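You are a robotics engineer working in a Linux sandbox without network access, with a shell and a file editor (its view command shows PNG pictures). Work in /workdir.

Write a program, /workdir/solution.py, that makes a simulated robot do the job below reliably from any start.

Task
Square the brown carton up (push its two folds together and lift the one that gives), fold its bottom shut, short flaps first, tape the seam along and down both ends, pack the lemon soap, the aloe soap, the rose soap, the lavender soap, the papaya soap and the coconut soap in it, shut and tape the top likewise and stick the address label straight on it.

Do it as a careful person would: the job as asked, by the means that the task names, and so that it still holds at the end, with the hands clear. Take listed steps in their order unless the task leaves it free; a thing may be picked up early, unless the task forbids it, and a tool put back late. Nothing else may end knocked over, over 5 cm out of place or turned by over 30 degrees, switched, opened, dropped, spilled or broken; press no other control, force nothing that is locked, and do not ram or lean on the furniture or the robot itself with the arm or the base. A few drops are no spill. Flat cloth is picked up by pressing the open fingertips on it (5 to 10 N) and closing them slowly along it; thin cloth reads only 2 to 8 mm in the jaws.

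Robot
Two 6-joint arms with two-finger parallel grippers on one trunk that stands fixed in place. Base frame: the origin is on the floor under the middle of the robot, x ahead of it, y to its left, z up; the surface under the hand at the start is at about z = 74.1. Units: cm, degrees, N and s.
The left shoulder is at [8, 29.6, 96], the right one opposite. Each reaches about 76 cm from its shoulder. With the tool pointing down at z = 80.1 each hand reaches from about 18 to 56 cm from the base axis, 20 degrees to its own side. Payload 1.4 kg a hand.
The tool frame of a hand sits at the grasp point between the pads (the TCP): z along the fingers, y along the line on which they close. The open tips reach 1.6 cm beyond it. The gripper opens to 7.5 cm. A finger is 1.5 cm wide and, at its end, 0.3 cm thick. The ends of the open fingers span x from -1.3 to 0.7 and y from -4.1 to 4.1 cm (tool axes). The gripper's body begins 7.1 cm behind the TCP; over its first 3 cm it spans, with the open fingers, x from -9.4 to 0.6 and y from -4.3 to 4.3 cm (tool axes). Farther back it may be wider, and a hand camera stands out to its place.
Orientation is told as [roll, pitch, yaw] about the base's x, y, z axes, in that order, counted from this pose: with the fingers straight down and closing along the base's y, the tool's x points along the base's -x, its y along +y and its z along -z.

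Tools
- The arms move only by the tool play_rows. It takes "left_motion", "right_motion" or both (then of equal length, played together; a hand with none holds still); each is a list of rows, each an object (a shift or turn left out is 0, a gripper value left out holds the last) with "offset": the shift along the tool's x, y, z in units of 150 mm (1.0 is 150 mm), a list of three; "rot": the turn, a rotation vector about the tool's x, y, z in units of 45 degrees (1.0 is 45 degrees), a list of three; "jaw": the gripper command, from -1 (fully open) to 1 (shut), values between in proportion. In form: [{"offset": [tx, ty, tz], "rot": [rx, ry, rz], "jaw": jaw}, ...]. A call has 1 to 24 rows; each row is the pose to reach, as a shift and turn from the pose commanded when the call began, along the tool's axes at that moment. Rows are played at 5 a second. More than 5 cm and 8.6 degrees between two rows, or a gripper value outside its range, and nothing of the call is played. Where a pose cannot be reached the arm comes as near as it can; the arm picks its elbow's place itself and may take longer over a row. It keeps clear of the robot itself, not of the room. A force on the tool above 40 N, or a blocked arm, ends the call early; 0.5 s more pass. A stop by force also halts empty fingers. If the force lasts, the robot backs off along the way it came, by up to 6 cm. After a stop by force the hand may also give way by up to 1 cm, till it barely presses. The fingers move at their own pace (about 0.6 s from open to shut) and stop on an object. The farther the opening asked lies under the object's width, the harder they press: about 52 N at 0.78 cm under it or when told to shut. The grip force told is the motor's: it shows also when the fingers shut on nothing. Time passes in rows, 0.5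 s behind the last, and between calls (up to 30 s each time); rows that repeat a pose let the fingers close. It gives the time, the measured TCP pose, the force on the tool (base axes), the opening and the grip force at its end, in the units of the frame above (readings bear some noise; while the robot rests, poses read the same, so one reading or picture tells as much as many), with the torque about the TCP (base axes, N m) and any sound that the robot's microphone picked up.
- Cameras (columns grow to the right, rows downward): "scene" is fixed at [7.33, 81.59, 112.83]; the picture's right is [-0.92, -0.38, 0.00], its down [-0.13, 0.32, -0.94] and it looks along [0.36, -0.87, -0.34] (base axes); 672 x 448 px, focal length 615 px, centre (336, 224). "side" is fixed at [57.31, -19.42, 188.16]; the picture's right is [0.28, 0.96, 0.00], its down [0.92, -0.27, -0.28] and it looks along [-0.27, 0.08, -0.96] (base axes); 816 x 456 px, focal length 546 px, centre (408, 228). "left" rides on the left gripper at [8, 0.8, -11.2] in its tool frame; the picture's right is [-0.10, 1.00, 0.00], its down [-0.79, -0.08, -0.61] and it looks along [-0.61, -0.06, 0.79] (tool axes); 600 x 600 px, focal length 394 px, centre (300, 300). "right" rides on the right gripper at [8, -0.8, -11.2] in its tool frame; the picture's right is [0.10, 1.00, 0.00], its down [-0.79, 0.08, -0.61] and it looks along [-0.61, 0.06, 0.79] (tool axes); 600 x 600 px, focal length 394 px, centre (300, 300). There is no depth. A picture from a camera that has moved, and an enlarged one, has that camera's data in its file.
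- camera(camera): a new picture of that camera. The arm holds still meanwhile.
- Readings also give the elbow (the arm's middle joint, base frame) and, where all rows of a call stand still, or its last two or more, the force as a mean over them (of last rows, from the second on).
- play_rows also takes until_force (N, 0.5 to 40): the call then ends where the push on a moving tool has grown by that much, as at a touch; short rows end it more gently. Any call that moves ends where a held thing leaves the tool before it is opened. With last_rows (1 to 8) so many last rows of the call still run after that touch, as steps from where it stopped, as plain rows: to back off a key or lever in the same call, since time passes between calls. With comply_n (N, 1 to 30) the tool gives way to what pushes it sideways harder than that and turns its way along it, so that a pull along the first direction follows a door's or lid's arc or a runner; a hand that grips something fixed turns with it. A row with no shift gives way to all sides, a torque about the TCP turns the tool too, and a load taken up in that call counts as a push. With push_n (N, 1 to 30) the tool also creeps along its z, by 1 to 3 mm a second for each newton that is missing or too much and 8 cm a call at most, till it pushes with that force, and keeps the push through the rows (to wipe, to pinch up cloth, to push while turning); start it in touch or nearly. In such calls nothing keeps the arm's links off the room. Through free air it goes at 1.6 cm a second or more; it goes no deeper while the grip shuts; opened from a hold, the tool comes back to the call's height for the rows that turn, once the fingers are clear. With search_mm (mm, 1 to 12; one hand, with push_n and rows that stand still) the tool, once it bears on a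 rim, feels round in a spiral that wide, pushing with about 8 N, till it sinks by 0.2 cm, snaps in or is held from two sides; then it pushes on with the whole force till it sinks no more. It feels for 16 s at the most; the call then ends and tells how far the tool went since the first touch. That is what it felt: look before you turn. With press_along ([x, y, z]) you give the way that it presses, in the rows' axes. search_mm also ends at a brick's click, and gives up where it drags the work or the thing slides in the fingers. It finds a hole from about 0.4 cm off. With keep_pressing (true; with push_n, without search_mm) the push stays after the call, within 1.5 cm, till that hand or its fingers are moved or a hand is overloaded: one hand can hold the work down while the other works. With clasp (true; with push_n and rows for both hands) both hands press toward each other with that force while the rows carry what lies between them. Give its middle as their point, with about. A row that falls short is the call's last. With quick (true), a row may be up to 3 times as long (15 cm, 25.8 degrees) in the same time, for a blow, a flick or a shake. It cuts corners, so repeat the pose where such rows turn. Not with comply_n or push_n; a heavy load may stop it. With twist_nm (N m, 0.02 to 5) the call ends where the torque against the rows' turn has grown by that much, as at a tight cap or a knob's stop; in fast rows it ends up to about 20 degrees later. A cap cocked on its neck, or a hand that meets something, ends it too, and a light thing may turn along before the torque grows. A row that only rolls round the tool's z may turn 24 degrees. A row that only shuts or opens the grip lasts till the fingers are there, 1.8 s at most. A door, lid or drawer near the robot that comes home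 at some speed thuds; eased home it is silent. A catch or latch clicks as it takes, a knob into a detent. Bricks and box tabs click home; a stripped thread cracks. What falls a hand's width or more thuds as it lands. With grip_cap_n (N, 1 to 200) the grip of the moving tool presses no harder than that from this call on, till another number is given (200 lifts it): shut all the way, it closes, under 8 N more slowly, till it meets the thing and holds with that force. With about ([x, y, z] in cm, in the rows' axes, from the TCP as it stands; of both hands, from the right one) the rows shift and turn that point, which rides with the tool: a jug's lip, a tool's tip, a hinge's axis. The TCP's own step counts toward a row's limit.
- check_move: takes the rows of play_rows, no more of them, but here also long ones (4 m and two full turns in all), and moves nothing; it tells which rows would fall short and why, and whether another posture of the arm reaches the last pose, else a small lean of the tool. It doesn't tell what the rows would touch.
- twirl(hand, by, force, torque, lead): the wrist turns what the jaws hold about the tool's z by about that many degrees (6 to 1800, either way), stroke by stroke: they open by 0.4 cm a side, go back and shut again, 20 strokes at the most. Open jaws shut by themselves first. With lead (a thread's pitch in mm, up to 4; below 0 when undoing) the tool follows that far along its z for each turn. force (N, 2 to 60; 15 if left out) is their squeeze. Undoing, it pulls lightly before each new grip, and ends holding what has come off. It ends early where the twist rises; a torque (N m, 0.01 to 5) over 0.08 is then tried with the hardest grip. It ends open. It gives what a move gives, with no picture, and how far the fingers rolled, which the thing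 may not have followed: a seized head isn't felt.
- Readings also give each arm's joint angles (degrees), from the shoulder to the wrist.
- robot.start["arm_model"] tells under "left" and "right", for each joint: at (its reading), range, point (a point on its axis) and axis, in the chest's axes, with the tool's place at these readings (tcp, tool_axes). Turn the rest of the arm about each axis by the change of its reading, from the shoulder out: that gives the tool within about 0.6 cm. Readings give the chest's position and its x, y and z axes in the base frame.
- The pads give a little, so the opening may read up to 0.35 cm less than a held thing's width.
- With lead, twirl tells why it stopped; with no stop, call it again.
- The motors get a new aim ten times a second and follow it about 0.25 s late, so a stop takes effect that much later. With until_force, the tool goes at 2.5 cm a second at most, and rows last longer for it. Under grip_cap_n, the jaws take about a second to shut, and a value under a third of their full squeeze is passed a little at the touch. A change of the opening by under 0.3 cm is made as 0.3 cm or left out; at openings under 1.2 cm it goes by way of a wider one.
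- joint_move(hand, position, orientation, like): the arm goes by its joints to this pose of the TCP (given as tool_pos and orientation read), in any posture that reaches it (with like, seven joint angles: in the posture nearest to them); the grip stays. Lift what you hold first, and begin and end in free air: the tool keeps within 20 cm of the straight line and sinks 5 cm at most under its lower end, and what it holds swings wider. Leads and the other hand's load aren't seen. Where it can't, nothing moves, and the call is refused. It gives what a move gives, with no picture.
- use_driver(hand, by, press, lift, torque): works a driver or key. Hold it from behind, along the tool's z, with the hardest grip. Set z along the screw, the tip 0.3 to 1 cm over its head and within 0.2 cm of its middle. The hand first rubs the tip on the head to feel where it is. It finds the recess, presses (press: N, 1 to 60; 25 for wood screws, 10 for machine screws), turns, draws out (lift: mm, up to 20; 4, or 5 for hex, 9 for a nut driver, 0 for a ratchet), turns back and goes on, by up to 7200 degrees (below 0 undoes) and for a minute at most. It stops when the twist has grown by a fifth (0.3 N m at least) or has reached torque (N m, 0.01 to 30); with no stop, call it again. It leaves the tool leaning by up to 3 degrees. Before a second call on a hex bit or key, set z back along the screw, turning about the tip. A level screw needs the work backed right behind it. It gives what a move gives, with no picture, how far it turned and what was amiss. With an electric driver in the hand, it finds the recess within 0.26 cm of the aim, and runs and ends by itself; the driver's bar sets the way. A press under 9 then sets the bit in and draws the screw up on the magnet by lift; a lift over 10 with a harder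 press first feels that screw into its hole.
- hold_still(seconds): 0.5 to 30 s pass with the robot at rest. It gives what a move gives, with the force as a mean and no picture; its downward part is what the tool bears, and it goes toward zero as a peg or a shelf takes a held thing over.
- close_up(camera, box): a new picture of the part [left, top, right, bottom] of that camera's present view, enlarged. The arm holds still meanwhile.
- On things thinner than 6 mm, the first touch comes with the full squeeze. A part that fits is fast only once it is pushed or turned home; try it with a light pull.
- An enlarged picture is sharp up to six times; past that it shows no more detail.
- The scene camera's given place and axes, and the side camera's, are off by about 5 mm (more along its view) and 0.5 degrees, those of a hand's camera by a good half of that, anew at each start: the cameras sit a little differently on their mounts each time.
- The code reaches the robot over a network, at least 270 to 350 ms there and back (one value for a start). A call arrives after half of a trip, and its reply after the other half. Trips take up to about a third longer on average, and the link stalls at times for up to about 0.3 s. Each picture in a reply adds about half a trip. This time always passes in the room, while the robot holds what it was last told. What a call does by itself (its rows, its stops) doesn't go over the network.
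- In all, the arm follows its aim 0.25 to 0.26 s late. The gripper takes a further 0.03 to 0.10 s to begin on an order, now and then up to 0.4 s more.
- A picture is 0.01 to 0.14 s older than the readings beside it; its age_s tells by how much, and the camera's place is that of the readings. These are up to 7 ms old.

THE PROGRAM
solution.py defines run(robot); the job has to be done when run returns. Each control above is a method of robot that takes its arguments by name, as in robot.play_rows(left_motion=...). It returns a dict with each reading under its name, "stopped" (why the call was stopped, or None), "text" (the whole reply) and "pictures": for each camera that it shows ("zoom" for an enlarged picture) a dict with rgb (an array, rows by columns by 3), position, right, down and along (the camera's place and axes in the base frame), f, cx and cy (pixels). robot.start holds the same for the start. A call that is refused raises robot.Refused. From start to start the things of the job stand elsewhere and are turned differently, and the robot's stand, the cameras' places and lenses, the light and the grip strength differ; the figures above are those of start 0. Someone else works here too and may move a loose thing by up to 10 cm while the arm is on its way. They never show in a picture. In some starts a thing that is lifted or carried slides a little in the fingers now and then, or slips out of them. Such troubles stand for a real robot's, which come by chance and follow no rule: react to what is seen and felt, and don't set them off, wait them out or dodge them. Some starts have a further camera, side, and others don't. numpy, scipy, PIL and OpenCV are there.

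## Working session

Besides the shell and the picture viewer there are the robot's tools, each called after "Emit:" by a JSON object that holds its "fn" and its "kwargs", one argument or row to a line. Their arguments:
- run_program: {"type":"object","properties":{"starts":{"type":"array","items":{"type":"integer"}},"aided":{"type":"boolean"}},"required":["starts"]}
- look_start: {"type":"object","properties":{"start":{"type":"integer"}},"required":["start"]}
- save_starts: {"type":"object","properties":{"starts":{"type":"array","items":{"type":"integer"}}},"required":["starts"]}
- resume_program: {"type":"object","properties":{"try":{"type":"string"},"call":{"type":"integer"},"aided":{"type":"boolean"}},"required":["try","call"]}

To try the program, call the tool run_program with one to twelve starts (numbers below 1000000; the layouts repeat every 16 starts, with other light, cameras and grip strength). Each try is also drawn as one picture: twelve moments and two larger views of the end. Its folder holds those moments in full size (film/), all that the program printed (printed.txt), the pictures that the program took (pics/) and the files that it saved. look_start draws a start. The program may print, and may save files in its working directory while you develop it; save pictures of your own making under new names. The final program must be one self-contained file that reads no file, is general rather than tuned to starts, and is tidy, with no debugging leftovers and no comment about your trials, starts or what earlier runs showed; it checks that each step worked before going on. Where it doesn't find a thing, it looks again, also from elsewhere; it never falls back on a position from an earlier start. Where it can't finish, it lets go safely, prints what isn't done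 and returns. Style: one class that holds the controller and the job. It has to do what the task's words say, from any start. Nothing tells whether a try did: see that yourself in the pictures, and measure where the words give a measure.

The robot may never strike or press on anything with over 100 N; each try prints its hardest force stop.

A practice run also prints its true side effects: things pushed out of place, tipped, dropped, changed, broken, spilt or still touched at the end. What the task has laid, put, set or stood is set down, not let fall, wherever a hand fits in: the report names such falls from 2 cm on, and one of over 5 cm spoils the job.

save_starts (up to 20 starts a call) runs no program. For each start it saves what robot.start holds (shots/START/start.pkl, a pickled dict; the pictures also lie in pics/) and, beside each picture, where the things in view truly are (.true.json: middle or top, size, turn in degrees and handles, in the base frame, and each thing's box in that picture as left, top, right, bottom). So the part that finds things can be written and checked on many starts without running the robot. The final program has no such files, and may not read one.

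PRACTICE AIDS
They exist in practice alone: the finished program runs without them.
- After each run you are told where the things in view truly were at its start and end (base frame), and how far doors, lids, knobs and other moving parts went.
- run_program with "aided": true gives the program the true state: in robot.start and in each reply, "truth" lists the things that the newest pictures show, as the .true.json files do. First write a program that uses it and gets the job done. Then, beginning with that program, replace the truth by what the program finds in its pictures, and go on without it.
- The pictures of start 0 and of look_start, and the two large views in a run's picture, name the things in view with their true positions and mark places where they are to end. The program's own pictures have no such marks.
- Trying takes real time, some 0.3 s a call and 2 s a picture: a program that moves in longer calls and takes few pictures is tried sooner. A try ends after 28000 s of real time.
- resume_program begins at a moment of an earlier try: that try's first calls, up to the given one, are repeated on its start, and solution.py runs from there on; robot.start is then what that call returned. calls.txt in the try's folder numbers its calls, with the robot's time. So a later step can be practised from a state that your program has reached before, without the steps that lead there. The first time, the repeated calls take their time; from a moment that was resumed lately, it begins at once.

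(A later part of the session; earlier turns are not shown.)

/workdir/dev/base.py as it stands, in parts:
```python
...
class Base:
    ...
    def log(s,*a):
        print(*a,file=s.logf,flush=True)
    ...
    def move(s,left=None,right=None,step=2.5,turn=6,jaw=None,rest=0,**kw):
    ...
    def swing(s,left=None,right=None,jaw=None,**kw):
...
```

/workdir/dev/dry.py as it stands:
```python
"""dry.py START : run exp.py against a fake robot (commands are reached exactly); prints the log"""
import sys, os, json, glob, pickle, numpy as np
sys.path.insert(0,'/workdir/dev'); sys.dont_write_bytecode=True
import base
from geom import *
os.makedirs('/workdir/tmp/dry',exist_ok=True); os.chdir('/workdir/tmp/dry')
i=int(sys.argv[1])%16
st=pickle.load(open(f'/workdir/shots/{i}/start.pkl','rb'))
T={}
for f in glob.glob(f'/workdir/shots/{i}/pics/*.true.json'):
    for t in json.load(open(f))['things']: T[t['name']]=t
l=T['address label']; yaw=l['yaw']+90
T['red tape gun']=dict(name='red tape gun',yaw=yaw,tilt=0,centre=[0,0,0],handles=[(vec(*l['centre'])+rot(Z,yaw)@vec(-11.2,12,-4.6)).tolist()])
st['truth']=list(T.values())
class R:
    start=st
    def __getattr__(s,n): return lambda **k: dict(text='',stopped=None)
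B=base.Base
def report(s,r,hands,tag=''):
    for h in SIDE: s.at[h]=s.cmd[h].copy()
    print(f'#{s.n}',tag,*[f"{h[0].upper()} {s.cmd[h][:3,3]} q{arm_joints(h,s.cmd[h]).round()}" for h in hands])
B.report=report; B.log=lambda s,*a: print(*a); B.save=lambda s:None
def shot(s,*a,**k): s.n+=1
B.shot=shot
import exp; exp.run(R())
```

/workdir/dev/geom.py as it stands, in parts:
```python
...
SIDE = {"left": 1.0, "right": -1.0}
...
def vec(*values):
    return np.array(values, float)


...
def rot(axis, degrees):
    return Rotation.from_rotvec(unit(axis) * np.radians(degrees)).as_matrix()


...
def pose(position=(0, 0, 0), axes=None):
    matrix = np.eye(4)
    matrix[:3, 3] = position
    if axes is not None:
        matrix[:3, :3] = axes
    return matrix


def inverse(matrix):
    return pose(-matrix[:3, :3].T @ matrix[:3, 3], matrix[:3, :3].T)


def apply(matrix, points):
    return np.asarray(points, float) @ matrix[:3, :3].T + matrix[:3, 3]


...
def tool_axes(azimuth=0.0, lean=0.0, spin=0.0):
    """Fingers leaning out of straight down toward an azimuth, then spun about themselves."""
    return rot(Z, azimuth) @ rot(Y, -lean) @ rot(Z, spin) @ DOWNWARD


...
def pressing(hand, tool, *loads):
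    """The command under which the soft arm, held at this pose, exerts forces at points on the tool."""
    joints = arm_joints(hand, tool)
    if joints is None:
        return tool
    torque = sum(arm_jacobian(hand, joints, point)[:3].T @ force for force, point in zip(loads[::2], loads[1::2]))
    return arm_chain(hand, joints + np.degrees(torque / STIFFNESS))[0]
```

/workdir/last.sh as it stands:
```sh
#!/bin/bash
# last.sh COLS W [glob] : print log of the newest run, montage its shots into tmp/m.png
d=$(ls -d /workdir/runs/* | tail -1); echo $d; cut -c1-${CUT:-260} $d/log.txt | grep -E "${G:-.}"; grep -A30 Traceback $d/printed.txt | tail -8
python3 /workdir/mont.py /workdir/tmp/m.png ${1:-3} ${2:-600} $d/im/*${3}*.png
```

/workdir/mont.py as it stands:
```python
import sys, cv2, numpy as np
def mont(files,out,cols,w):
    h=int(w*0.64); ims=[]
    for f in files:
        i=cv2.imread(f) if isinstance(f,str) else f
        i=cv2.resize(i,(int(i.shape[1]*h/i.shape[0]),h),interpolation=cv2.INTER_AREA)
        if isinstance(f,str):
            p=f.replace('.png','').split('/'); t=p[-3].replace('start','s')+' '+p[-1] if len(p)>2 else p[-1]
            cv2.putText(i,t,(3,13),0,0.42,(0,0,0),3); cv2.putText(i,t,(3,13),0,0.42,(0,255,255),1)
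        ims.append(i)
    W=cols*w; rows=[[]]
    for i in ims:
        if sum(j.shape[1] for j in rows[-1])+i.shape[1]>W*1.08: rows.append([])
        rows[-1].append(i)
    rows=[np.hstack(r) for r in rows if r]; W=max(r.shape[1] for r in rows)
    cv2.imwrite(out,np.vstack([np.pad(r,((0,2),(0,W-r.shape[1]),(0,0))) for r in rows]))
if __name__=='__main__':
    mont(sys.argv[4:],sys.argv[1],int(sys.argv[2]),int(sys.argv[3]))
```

```bash
cd /workdir && CUT=200 ./last.sh 3 560
```

```text
/workdir/runs/024_start15
#27 t=78.9  | R [ 39.5 -18.7  91.5] e[-0.5  0.1 -0.9] a1.3 F[-0.6  0.1 -1. ] w0.0
#28 t=82.1  | L [44.6 19.5 94.1] e[ 0.1  0.3 -0.6] a0.7 F[ 0.2  0.4 -0.1] w7.51 | R [ 39.  -15.9  94.4] e[ 0.  -0.1 -0.3] a0.9 F[2.5 0.1 0. ] w7.51
#29 t=84.1  | L [44.6 16.9 85.2] e[0.4 0.2 0.6] a1.4 F[-0.6 -0.3 -0.1] w7.51 | R [ 39.6 -13.5  85.3] e[ 0.2 -0.1  0.6] a0.9 F[ 0.2 -1.1  1.5] w7.51
#30 t=86.9  | L [42.9 12.7 84.8] e[ 0.9  0.8 -0.9] a3.3 F[ 2.   6.  -1.1] w7.51 | R [38.9 -9.5 86. ] e[-0.2 -0.8 -0.6] a2.2 F[-1.9 -5.8  0.9] w7.51
#31 t=89.1  | L [42.8 12.7 84.7] e[0.9 0.8 0.4] a2.1 F[1.4 5.5 1. ] w7.51 | R [38.9 -9.3 84.9] e[-0.2 -0.6 -0.2] a1.6 F[-2.3 -6.4  3.3] w7.51
#32 t=91.3  | L [43.  13.1 83.3] e[1.1 1.2 0.5] a2.6 F[1.8 7.5 1.2] w7.51 | R [39.  -9.6 83.5] e[-0.2 -0.9 -0.2] a2.0 F[-3.2 -9.1  3.6] w7.51
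#33 t=94.2  | L [42.3 12.5 85.1] e[ 0.3  0.6 -0.7] a1.9 F[ 0.9  2.1 -1.3] w7.51 | R [39.  -9.1 86.1] e[-0.2 -0.4 -0.5] a0.6 F[-0.8 -1.7 -0.3] w7.51
#34 shot side : C[42.4, -0.8, 78.9] yaw-105.0 tilt19 kbf=-0.3 kw=54.5 lbf=1.4 ltf=0.8 lw=125.5 rbf=-0 rtf=-0 rw=125.5
#35 shot side : C[42.4, -0.8, 78.9] yaw-105.0 tilt19 kbf=-0.3 kw=54.5 lbf=1.4 ltf=0.8 lw=125.5 rbf=-0 rtf=-0 rw=125.5
#36 t=97.3  | L [42.  12.4 86.4] e[ 0.   0.5 -0.8] a2.1 F[ 0.5  1.7 -1.1] w7.51 | R [38.9 -9.1 86.7] e[-0.2 -0.4 -0.5] a0.6 F[-0.3 -1.4 -0.5] w7.51
#37 shot side : C[42.3, -1.0, 79.2] yaw-105.0 tilt20 kbf=-0.3 kw=53.5 lbf=1.4 ltf=0.8 lw=126.5 rbf=-0 rtf=-0 rw=126.5
[45.5, 11.3, 90.8] [40.1, -9.0, 83.3]
#38 t=100.1  | L [42.  12.3 87.9] e[-0.   0.5 -0.9] a2.0 F[ 0.2  1.5 -1. ] w7.51 | R [38.9 -9.  88.1] e[-0.1 -0.3 -0.5] a0.6 F[-0.5 -1.3 -0.3] w7.51
#39 shot side : C[42.1, -1.2, 79.4] yaw-105.0 tilt22 kbf=-0.3 kw=53 lbf=1.4 ltf=0.8 lw=127 rbf=-0 rtf=-0 rw=127
[45.3, 10.9, 91.3] [40.0, -9.2, 83.3]
#40 t=102.8  | L [42.  12.3 89.4] e[ 0.   0.4 -0.9] a2.1 F[ 0.3  1.5 -1.3] w7.51 | R [38.8 -9.1 89.6] e[-0.2 -0.3 -0.5] a0.6 F[-0.3 -1.4 -0.5] w7.51
#41 shot side : C[42.0, -1.4, 79.5] yaw-104.0 tilt22 kw=53.2 lbf=1.4 ltf=0.8 lw=126.8 rbf=-0 rtf=-0 rw=126.8
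[45.0, 10.5, 91.5] [40.0, -9.6, 83.3]
#42 t=106.7  | L [42.5 12.3 86.2] e[0.5 0.5 0.4] a1.2 F[ 1.   3.  -0.1] w7.51 | R [39.3 -8.9 86.9] e[ 0.2 -0.2  0.3] a0.4 F[-0.8 -2.5  1.7] w7.51
#43 t=108.9  | L [42.7 12.8 84.9] e[0.8 0.9 0.6] a1.8 F[0.9 5.5 0.8] w7.51 | R [39.2 -9.2 85.4] e[ 0.  -0.5  0.3] a0.9 F[-1.9 -6.2  3.2] w7.51
#44 t=111.2  | L [43.  13.2 83.6] e[1.1 1.3 0.8] a2.6 F[1.4 8.8 1.8] w7.51 | R [39.1 -9.5 83.9] e[-0.1 -0.8  0.3] a1.5 F[ -3.2 -10.1   4.9] w7.51
```

```bash
cd /workdir && cat > dev/exp.py <<'EOF'
from base import *
TIP=vec(-0.3,0,1.6)
def run(robot):
    s=Base(robot)
    c=s.truth['brown carton']; zt=c['foot_top_z'][0]; s.mem['zt']=zt
    F=pose((*c['centre'][:2],zt),rot(Z,c['yaw']+90)); s.mem['F']=F
    def tip(h,p,A,f=(0,0,0)):
        return pressing(h,F@pose(vec(*p)-A@TIP,A),F[:3,:3]@vec(*f),TIP)
    P={'left':vec(0,6,1.0),'right':vec(0,-20,1.4)}; AZ={'left':-50,'right':30}
    s.swing(**{h:tip(h,P[h]+6*Z,tool_axes(AZ[h],10)) for h in SIDE},jaw={'left':0,'right':0})
    for h,o in (('left','right'),('right','left')):
        s.move(**{o:[tip(o,P[o],tool_axes(AZ[o],0)),tip(o,P[o],tool_axes(AZ[o],0),(0,0,-25))]})
        for name,A in (('lean0',tool_axes(AZ[h],0)),('lean30',tool_axes(AZ[h],30)),('lean-15',tool_axes(AZ[h],-15)),('roll30',tool_axes(AZ[h],30,90*SIDE[h]))):
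            s.move(**{h:[tip(h,P[h]+3*Z-3*X,A),tip(h,P[h]-3*X,A),tip(h,P[h]-3*X,A,(0,0,-10))]})
            out=[]
            for x in (3,-3):
                s.move(**{h:tip(h,P[h]+x*X,A,(0,0,-10))},step=.7,rest=3)
                out.append((s.force[h].copy(),apply(inverse(F),apply(s.at[h],TIP))))
            s.log('RES',h,name,*out[0],*out[1])
            s.move(**{h:[tip(h,P[h]-3*X,A),tip(h,P[h]+3*Z-3*X,A)]})
        s.shot('scene'); 
        s.move(**{o:[tip(o,P[o],tool_axes(AZ[o],0)),tip(o,P[o]+3*Z,tool_axes(AZ[o],0))]})
EOF
python3 dev/dry.py 9 | grep -E '!!|Error'
```

```text
  !! margin left -90.0 NoneTraceback (most recent call last):
  File "/workdir/dev/dry.py", line 25, in <module>
    import exp; exp.run(R())
                ~~~~~~~^^^^^
  File "/workdir/dev/exp.py", line 17, in run
    s.move(**{h:tip(h,P[h]+x*X,A,(0,0,-10))},step=.7,rest=3)
    ~~~~~~^^^^^^^^^^^^^^^^^^^^^^^^^^^^^^^^^^^^^^^^^^^^^^^^^^
  File "/workdir/dev/base.py", line 84, in move
    return s.play(paths,jaw,**kw)
           ~~~~~~^^^^^^^^^^^^^^^^
  File "/workdir/dev/base.py", line 55, in play
    if m<-0.5: raise RuntimeError('unreachable')
               ^^^^^^^^^^^^^^^^^^^^^^^^^^^^^^^^^
RuntimeError: unreachable
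```

Emit:
{"fn": "run_program", "kwargs": {
  "starts": [9],
  "aided": true
}}

```text
start 9: the program crashed; ended at 30 s after 11 calls; force stops 0; side effects: soap carton back is still touched; soap carton left bottom is still touched; picture: runs/025_start9/film.png
truly, at the start (base frame, cm): brown carton middle [39.3, -3.3, 74.2], turned -87.0 degrees; lemon soap middle [47.9, 20.5, 76.7], turned 42.0 degrees; brown carton inside top [34.9, -3.5, 82.4], turned -87.0 degrees; aloe soap middle [54.1, 26.2, 76.7], turned 42.0 degrees; rose soap middle [40.7, 28.4, 76.7], turned 42.0 degrees; lavender soap middle [46.9, 34.0, 76.7], turned 42.0 degrees; papaya soap middle [33.5, 36.3, 76.7], turned 42.0 degrees; coconut soap middle [39.7, 41.9, 76.7], turned 42.0 degrees; address label middle [46.0, -53.9, 82.6], turned -87.0 degrees; brown carton left bottom flap middle [30.4, -0.7, 74.9], turned to 0.0 degrees (shut 90.0, open 0.0); brown carton front bottom flap middle [30.2, -3.7, 74.2], turned to 0.0 degrees (shut 90.0, open 0.0); soap board middle [44.2, 30.8, 74.6], turned 42.0 degrees; brown carton left wall middle [39.2, -0.2, 74.9], turned to 2.0 degrees (shut 90.0, open 0.0); brown carton back bottom flap middle [31.1, -19.7, 75.2], turned to 0.0 degrees (shut 90.0, open 0.0); brown carton left top flap middle [47.9, 0.2, 74.9], turned to 0.0 degrees (shut 90.0, open 0.0); brown carton back wall middle [40.2, -19.2, 75.2], turned to 178.0 degrees (shut 90.0, open 0.0)
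truly, at the end (base frame, cm): brown carton middle [42.1, -4.0, 74.6], turned -100.0 degrees; lemon soap middle [47.9, 20.5, 76.7], turned 42.0 degrees; brown carton inside top [37.6, -3.5, 82.8], turned -100.0 degrees; aloe soap middle [54.1, 26.2, 76.7], turned 42.0 degrees; rose soap middle [40.7, 28.4, 76.7], turned 42.0 degrees; lavender soap middle [46.9, 34.0, 76.7], turned 42.0 degrees; papaya soap middle [33.5, 36.3, 76.7], turned 42.0 degrees; coconut soap middle [39.7, 41.9, 76.7], turned 42.0 degrees; address label middle [46.0, -53.9, 82.6], turned -87.0 degrees; brown carton right wall middle [38.8, -22.8, 74.2], turned to 2.0 degrees (shut 90.0, open 0.0); brown carton left bottom flap middle [34.0, 0.4, 75.3], turned to 0.4 degrees (shut 90.0, open 0.0); brown carton back wall middle [39.3, -19.8, 75.0], turned to 178.0 degrees (shut 90.0, open 0.0); brown carton front bottom flap middle [33.1, -2.4, 74.6], turned to -0.1 degrees (shut 90.0, open 0.0); brown carton left wall middle [42.6, -1.1, 75.4], turned to 2.0 degrees (shut 90.0, open 0.0); brown carton right bottom flap middle [30.1, -21.2, 74.2], turned to 0.0 degrees (shut 90.0, open 0.0); brown carton right top flap middle [47.4, -24.3, 74.2], turned to 0.0 degrees (shut 90.0, open 0.0)
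truly, parts that move: brown carton left bottom flap turns from 90 (shut) to 0 (open) degrees: 0 at the start, 0 to 0.4 on the way, 0.4 at the end; brown carton front bottom flap turns from 90 (shut) to 0 (open) degrees: 0 at the start, -0.1 to 0.1 on the way, -0.1 at the end; brown carton left wall turns from 90 (shut) to 0 (open) degrees: 2 at the start, 2 to 2 on the way, 2 at the end; brown carton back bottom flap turns from 90 (shut) to 0 (open) degrees: 0 at the start, 0 to 0 on the way, 0 at the end; brown carton left top flap turns from 90 (shut) to 0 (open) degrees: 0 at the start, 0 to 0 on the way, 0 at the end; brown carton back wall turns from 90 (shut) to 0 (open) degrees: 178 at the start, 178 to 178 on the way, 178 at the end; brown carton right wall turns from 90 (shut) to 0 (open) degrees: 2 at the start, 2 to 2 on the way, 2 at the end; brown carton right bottom flap turns from 90 (shut) to 0 (open) degrees: -0 at the start, -0 to -0 on the way, 0 at the end
Traceback (most recent call last):
  File "solution.py", line 5, in run
    exp.run(robot)
    ~~~~~~~^^^^^^^
  File "/workdir/dev/exp.py", line 17, in run
    s.move(**{h:tip(h,P[h]+x*X,A,(0,0,-10))},step=.7,rest=3)
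    ~~~~~~^^^^^^^^^^^^^^^^^^^^^^^^^^^^^^^^^^^^^^^^^^^^^^^^^^
  File "/workdir/dev/base.py", line 84, in move
    return s.play(paths,jaw,**kw)
           ~~~~~~^^^^^^^^^^^^^^^^
  File "/workdir/dev/base.py", line 55, in play
    if m<-0.5: raise RuntimeError('unreachable')
               ^^^^^^^^^^^^^^^^^^^^^^^^^^^^^^^^^
RuntimeError: unreachable
```

```bash
cd /workdir && G='RES|shot' CUT=200 ./last.sh 3 560
```

```text
/workdir/runs/025_start9
RES left lean0 [-5.2 -0.3 11.4] [-0.4  5.8  1.4] [ 3.  -0.5 11.1] [-0.8  5.6  1.3]
RES left lean30 [-6.3  1.5 17.6] [-0.8  5.9  0.9] [ 2.8 -0.6  8.2] [-1.3  5.8  1.4]
    ~~~~~~^^^^^^^^^^^^^^^^^^^^^^^^^^^^^^^^^^^^^^^^^^^^^^^^^^
  File "/workdir/dev/base.py", line 84, in move
    return s.play(paths,jaw,**kw)
           ~~~~~~^^^^^^^^^^^^^^^^
  File "/workdir/dev/base.py", line 55, in play
    if m<-0.5: raise RuntimeError('unreachable')
               ^^^^^^^^^^^^^^^^^^^^^^^^^^^^^^^^^
RuntimeError: unreachable[ WARN:0@0.008] global loadsave.cpp:275 findDecoder imread_('/workdir/runs/025_start9/im/**.png'): can't open/read file: check file path/integrity
Traceback (most recent call last):
  File "/workdir/mont.py", line 18, in <module>
    mont(sys.argv[4:],sys.argv[1],int(sys.argv[2]),int(sys.argv[3]))
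    ~~~~^^^^^^^^^^^^^^^^^^^^^^^^^^^^^^^^^^^^^^^^^^^^^^^^^^^^^^^^^^^^
  File "/workdir/mont.py", line 6, in mont
    i=cv2.resize(i,(int(i.shape[1]*h/i.shape[0]),h),interpolation=cv2.INTER_AREA)
                        ^^^^^^^
AttributeError: 'NoneType' object has no attribute 'shape'
```

```bash
cd /workdir
for r in 007 008 010; do echo "--- $r"; cat runs/${r}_start15/exp_copy.py | tail -n +3; done; grep -v shot runs/007_start15/log.txt | head -12 | cut -c1-170; grep shot runs/007_start15/log.txt | head -8 | cut -c1-120;  cut -c1-170 runs/008_start15/log.txt | head -14
```

```text
--- 007
    s=Base(robot)
    c=s.truth['brown carton']; zt=c['foot_top_z'][0]
    F=pose((c['centre'][0],c['centre'][1],zt),rot(Z,c['yaw']+90))
    s.mem.update(F=F,zt=zt)
    def tip(p,roll):
        A=rot(X,roll)@DOWNWARD
        return F@pose(vec(*p)-A@vec(-0.3,0,1.6),A)
    mid=apply(F,(0,-5,8))
    s.move(left=[tip((0,12.5,12),-15),tip((0,12.5,-0.2),-15)],right=[tip((0,-28.5,12),0),tip((0,-28.5,-0.4),0)],jaw={'left':0,'right':0})
    for ll,rl,rz in [(-40,0,-0.3),(-50,-10,-0.3),(-42,45,0.1),(-42,45,0.4),(-30,20,-0.3)]:
        s.move(left=tip((0,12,-0.5),ll),right=tip((0,-28.5,rz),rl))
        s.move(left=tip((0,10.5,-0.5),ll),right=tip((0,-26.5,rz),rl),step=0.5)
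        s.move(left=tip((0,7.5,-0.5),ll-4),right=tip((0,-23.5,rz+0.3),rl+6),step=0.5)
        s.shot('scene',mid,15)
        s.move(left=tip((0,5.5,-0.5),ll-8),right=tip((0,-19.5,rz+2.5),rl+14),step=0.5)
        s.shot('scene',mid,15)
        if max(t['now'] for n,t in s.fresh.items() if n.endswith(('left wall','right wall')))>5: break
        s.move(left=tip((0,10.5,-0.5),ll),right=tip((0,-26.5,rz),rl),step=1)
--- 008
    s=Base(robot,('007_start15',6))
    zt=s.mem['zt']
    F=pose((44.1,6.8,zt),rot(Z,-6))
    TIP=vec(-0.3,0,1.6)
    def tip(h,p,roll,f=(0,0,0)):
        A=rot(X,roll)@DOWNWARD
        return pressing(h,F@pose(vec(*p)-A@TIP,A),F[:3,:3]@vec(*f),TIP)
    mid=apply(F,(0,-5,8))
    def arc(a,b,f0,f1):
        n=int(abs(b-a)/4)+2
        return [tip('right',(0,-11.4-16*cosd(t),16*sind(t)-min(2.5,0.5+t/10)),min(t,90)/6,(0,f,1 if t<30 else 0)) for t,f in zip(np.linspace(a,b,n),np.linspace(f0,f1,n))]
    s.move(right=arc(4,15,13,10),step=0.7)
    s.shot('scene',mid,20)
    s.move(right=arc(15,40,10,4),left=tip('left',(0,11,0.2),-35,(0,-5,-2)),step=0.7)
    s.shot('scene',mid,20)
    s.move(right=arc(40,90,4,1),left=tip('left',(0,11,0.2),-35,(0,-2,-1)),step=1.5)
    s.shot('scene',mid,20)
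    s.move(right=arc(90,20,0,-2))
    s.shot('scene',mid,20)
    s.move(right=arc(20,90,3,1))
    F=F@pose((0,-8,0))
    s.move(left=[tip('left',(0,11,0.6),-35),tip('left',(0,11,0.4),-50,(0,-1,0))],right=arc(90,90,1,1),step=1)
    s.move(right=arc(90,120,1,1))
    s.shot('scene',mid,20)
    s.move(right=arc(120,30,0,-2))
    s.shot('scene',mid,20)
    s.wait(10)
    s.shot('side',mid,25)
--- 010
    s=Base(robot,('009_start15',21))
    zt=s.mem['zt']
    F=pose((42.4,0.8,zt),rot(Z,-8))
    TIP=vec(-0.3,0,1.6)
    def tip(h,p,roll,f=(0,0,0)):
        A=rot(X,roll)@rot(Y,-20 if h=='left' else 0)@DOWNWARD
        return pressing(h,F@pose(vec(*p)-A@TIP,A),F[:3,:3]@vec(*f),TIP)
    mid=apply(F,(0,2,8))
    def arc(a,b,f):
        n=int(abs(b-a)/4)+2
        return [tip('right',(0,-11-13*cosd(t)-.6*sind(t),0.4+13*sind(t)-.6*cosd(t)),30,(0,f*sind(t)*.7,f*cosd(t)-f/3)) for t in np.linspace(a,b,n)]
    s.sync('left',tip('left',(0,27,12),-30))
    s.wait(20)
    s.move(right=arc(135,125,4),step=1)
    s.move(right=arc(125,75,0),step=1.5)
    s.shot('scene',mid,20,'after20s')
    for f in (5,5,12,20):
        c=s.truth['brown carton'];F=pose((c['centre'][0],c['centre'][1],zt),rot(Z,c['yaw']+90))
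        a=s.truth['brown carton right wall']['now']
        if a<112:
            s.move(left=[tip('left',(0,18,8),-45),tip('left',(0,11.5,0.3),-50)],step=2)
            s.move(right=arc(75,120,4),step=2)
            s.move(left=[tip('left',(0,17,4),-50),tip('left',(0,27,12),-30)],step=3)
        else: s.move(right=arc(75,a,0),step=2)
        s.move(right=arc(max(a,120),137,f),step=1)
        s.shot('scene',mid,20,f'press{f}')
        s.move(right=arc(135,125,4),step=1)
        s.move(right=arc(125,75,0),step=1.5)
        s.shot('scene',mid,20,'free')
#1 t=4.1  | L [45.2 20.4 77.2] e[0.4 0.1 0.6] a0.9 F[-0.4 -0.6  0.3] w0.0 | R [ 42.3 -20.9  77.1] e[0.4 0.1 0.7] a1.0 F[-0.1  0.5  0.4] w0.0
#2 t=6.0  | L [45.  19.9 77.2] e[ 0.2 -0.5  1.3] a0.9 F[-1.4  0.   2.6] w0.0 | R [ 42.3 -20.9  77.1] e[0.4 0.1 0.6] a0.9 F[-0.2 -0.7  0.5] w0.0
#3 t=7.6  | L [45.3 19.2 77. ] e[0.6 0.3 1.1] a1.3 F[0.2 1.4 2.6] w0.0 | R [ 42.2 -19.7  76.8] e[ 0.1 -0.7  0.3] a0.6 F[ 0.  -1.1  1.2] w0.0
#4 t=9.6  | L [45.5 18.8 77. ] e[1.  2.7 1.1] a3.9 F[0.3 9.1 9. ] w0.0 | R [ 41.8 -19.6  76.8] e[-0.5 -3.4  0. ] a6.7 F[ 0.  -8.4  0.2] w0.0
#6 t=12.8  | L [45.8 18.3 76.8] e[1.4 4.2 1. ] a7.5 F[-0.1 14.6 11.1] w0.0 | R [ 41.  -19.5  77.2] e[-1.6 -7.1 -1.7] a15.4 F[  0.1 -13.    0.6] w0.0
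#8 t=15.8  | L [45.3 18.9 76.9] e[ 0.6 -0.   1. ] a1.6 F[0.3 0.7 2. ] w0.0 | R [ 41.9 -19.9  76.8] e[-0.2 -0.9  0.3] a1.9 F[ 0.7 -1.   1.8] w0.0
#9 t=17.2  | L [45.3 19.4 78. ] e[ 0.5 -1.2  2.3] a2.4 F[-0.2 -2.4  5.2] w0.0 | R [ 42.1 -20.7  76.8] e[0.1 0.  0.3] a0.6 F[ 1.2 -0.1 -0.4] w0.0
#10 t=18.8  | L [45.5 19.1 77.9] e[ 0.7 -0.   2.2] a2.1 F[2.  2.2 7.6] w0.0 | R [ 42.  -19.   76.8] e[-0.1 -0.2  0.4] a0.4 F[-1.4 -0.4  0.3] w0.0
#11 t=20.9  | L [45.7 17.9 78.1] e[1.2 1.7 2.4] a3.1 F[ 0.7  6.6 11.6] w0.0 | R [ 42.  -16.7  76.9] e[-0.3 -0.7  0.1] a1.5 F[-0.1 -1.7  0. ] w0.0
#13 t=24.1  | L [45.8 16.  78.7] e[1.5 1.7 3.2] a3.5 F[ 0.9  8.9 16.4] w0.0 | R [ 41.  -16.2  77.7] e[-1.5 -4.  -1.3] a9.3 F[-0.7 -6.6 -1.1] w0.0
#15 t=27.0  | L [45.2 17.7 78.2] e[ 0.5 -1.5  2.4] a3.7 F[-0.7 -3.8  6. ] w0.0 | R [ 42.3 -18.3  77.1] e[0.3 0.4 0.6] a0.9 F[-0.5  0.4  0.3] w0.0
#16 t=29.8  | L [44.9 18.9 77.3] e[ 0.1 -1.6  1.5] a4.9 F[ 2.3 -1.2  3.7] w0.0 | R [ 41.6 -21.5  77.1] e[-0.2  0.7  0.7] a0.8 F[-0.4  3.3  0.2] w0.0
#5 shot scene : C[44.1, 7.1, 75.4] yaw-94.0 tilt0 kw=178 lbf=0 ltf=0 lw=2 rbf=-0 rtf=-0 rw=2
#7 shot scene : C[44.1, 6.8, 75.4] yaw-96.0 tilt0 kw=176.8 lbf=0 ltf=0 lw=3.2 rbf=-0 rtf=-0 rw=3.2
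#12 shot scene : C[44.3, 10.1, 75.4] yaw-95.0 tilt0 ftf=0 kw=178 lbf=0 ltf=0 lw=2 rtf=0 rw=2
#14 shot scene : C[44.0, 10.3, 75.6] yaw-96.0 tilt1 ftf=0 kw=178 lbf=0 ltf=0 lw=2 rtf=0 rw=2
#19 shot scene : C[44.2, 9.2, 75.4] yaw-96.0 tilt0 fbf=0 kw=178 lbf=0 ltf=0 lw=2 rtf=-0 rw=2
#21 shot scene : C[45.2, 11.9, 75.4] yaw-97.0 tilt0 fbf=0 ftf=0 lbf=0 ltf=0 lw=2 rtf=-0 rw=2
#26 shot scene : C[45.3, 9.8, 75.4] yaw-98.0 tilt0 fbf=0 kw=178 lbf=0 ltf=0 lw=2 rtf=-0.1 rw=2
#28 shot scene : C[45.5, 9.5, 75.4] yaw-98.0 tilt0 fbf=0 kw=178 lbf=0 ltf=0 lw=2 rtf=-0.1 rw=2
#7 t=15.1  | R [ 40.9 -19.9  78.6] e[-1.5 -5.  -1.6] a12.4 F[-1.1 -8.7 -1.4] w0.0
#8 shot scene : C[44.2, 6.6, 75.8] yaw-97.0 tilt2 kw=176.9 lbf=0 ltf=0 lw=3.1 rbf=-0 rtf=-0 rw=3.1
#9 t=19.9  | L [45.7 19.  76.9] e[1.2 2.1 0.1] a3.9 F[0.6 6.5 3. ] w0.0 | R [ 40.9 -18.5  83.8] e[-0.9 -3.6 -1.1] a7.7 F[-2.1 -6.8  1.3] w0.0
#10 shot scene : C[44.0, 7.6, 77.3] yaw-96.0 tilt10 kw=176.9 lbf=0 ltf=0 lw=3.1 rbf=-0 rtf=-0 rw=3.1
#11 t=24.1  | L [45.7 19.7 76.8] e[0.9 1.7 0.1] a3.3 F[-0.3  5.6  0.9] w0.0 | R [42.  -5.8 90.7] e[-0.7 -1.4  0.2] a2.7 F[-1.9 -3.   0.2] w0.0
#12 shot scene : C[44.0, 8.0, 75.5] yaw-97.0 tilt0 kw=99 lbf=0 ltf=0 lw=81 rbf=-0 rtf=-0 rw=81
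#13 t=29.2  | R [ 41.  -20.2  80.5] e[0.3 0.3 0.6] a0.9 F[ 0.6 -0.5  0.2] w0.0
#14 shot scene : C[43.8, 6.9, 75.4] yaw-97.0 tilt0 kw=154 lbf=0 ltf=0 lw=26 rbf=-0 rtf=-0 rw=26
#15 t=34.6  | R [42.4 -5.5 90.6] e[-0.3 -1.1  0.2] a1.7 F[-1.7 -3.1  0.3] w0.0
#16 t=37.9  | L [44.8 11.6 76.8] e[ 0.6  0.9 -0. ] a3.5 F[-0.3  2.2 -0.4] w0.0 | R [ 41.7 -12.8  90. ] e[-0.2 -0.4 -0.4] a2.0 F[ 1.5 -0.8  0.1] w0.0
#17 t=40.5  | R [42.4 -6.4 88.7] e[-0.3 -2.   0.5] a3.1 F[-2.4 -5.7  0.8] w0.0
#18 shot scene : C[42.8, -0.4, 75.5] yaw-98.0 tilt1 kw=64.9 lbf=0 ltf=0 lw=115.1 rbf=-0 rtf=-0 rw=115.1
#19 t=46.7  | R [ 40.3 -27.1  82.8] e[0.2 0.2 0.6] a0.7 F[ 0.5  0.3 -0.3] w0.0
#20 shot scene : C[42.7, -0.8, 75.4] yaw-97.0 tilt0 G[47.0, -37.3, 79.2] yaw7.0 tilt0 lbf=0 ltf=0 lw=53.3 rbf=-0 rtf=-0 rw=53.3
```

```bash
cd /workdir && ls && ls runs | tail -30
```

```text
dev
last.sh
mont.py
pics
runs
shots
solution.py
start0
tmp
002_start1
003_start2
004_start0
005_start9
006_start9
007_start15
008_start15
009_start15
010_start15
011_start15
012_start15
013_start15
014_start15
015_start15
016_start5
017_start5
018_start6
019_start15
020_start15
021_start15
022_start15
023_start15
024_start15
025_start9
```

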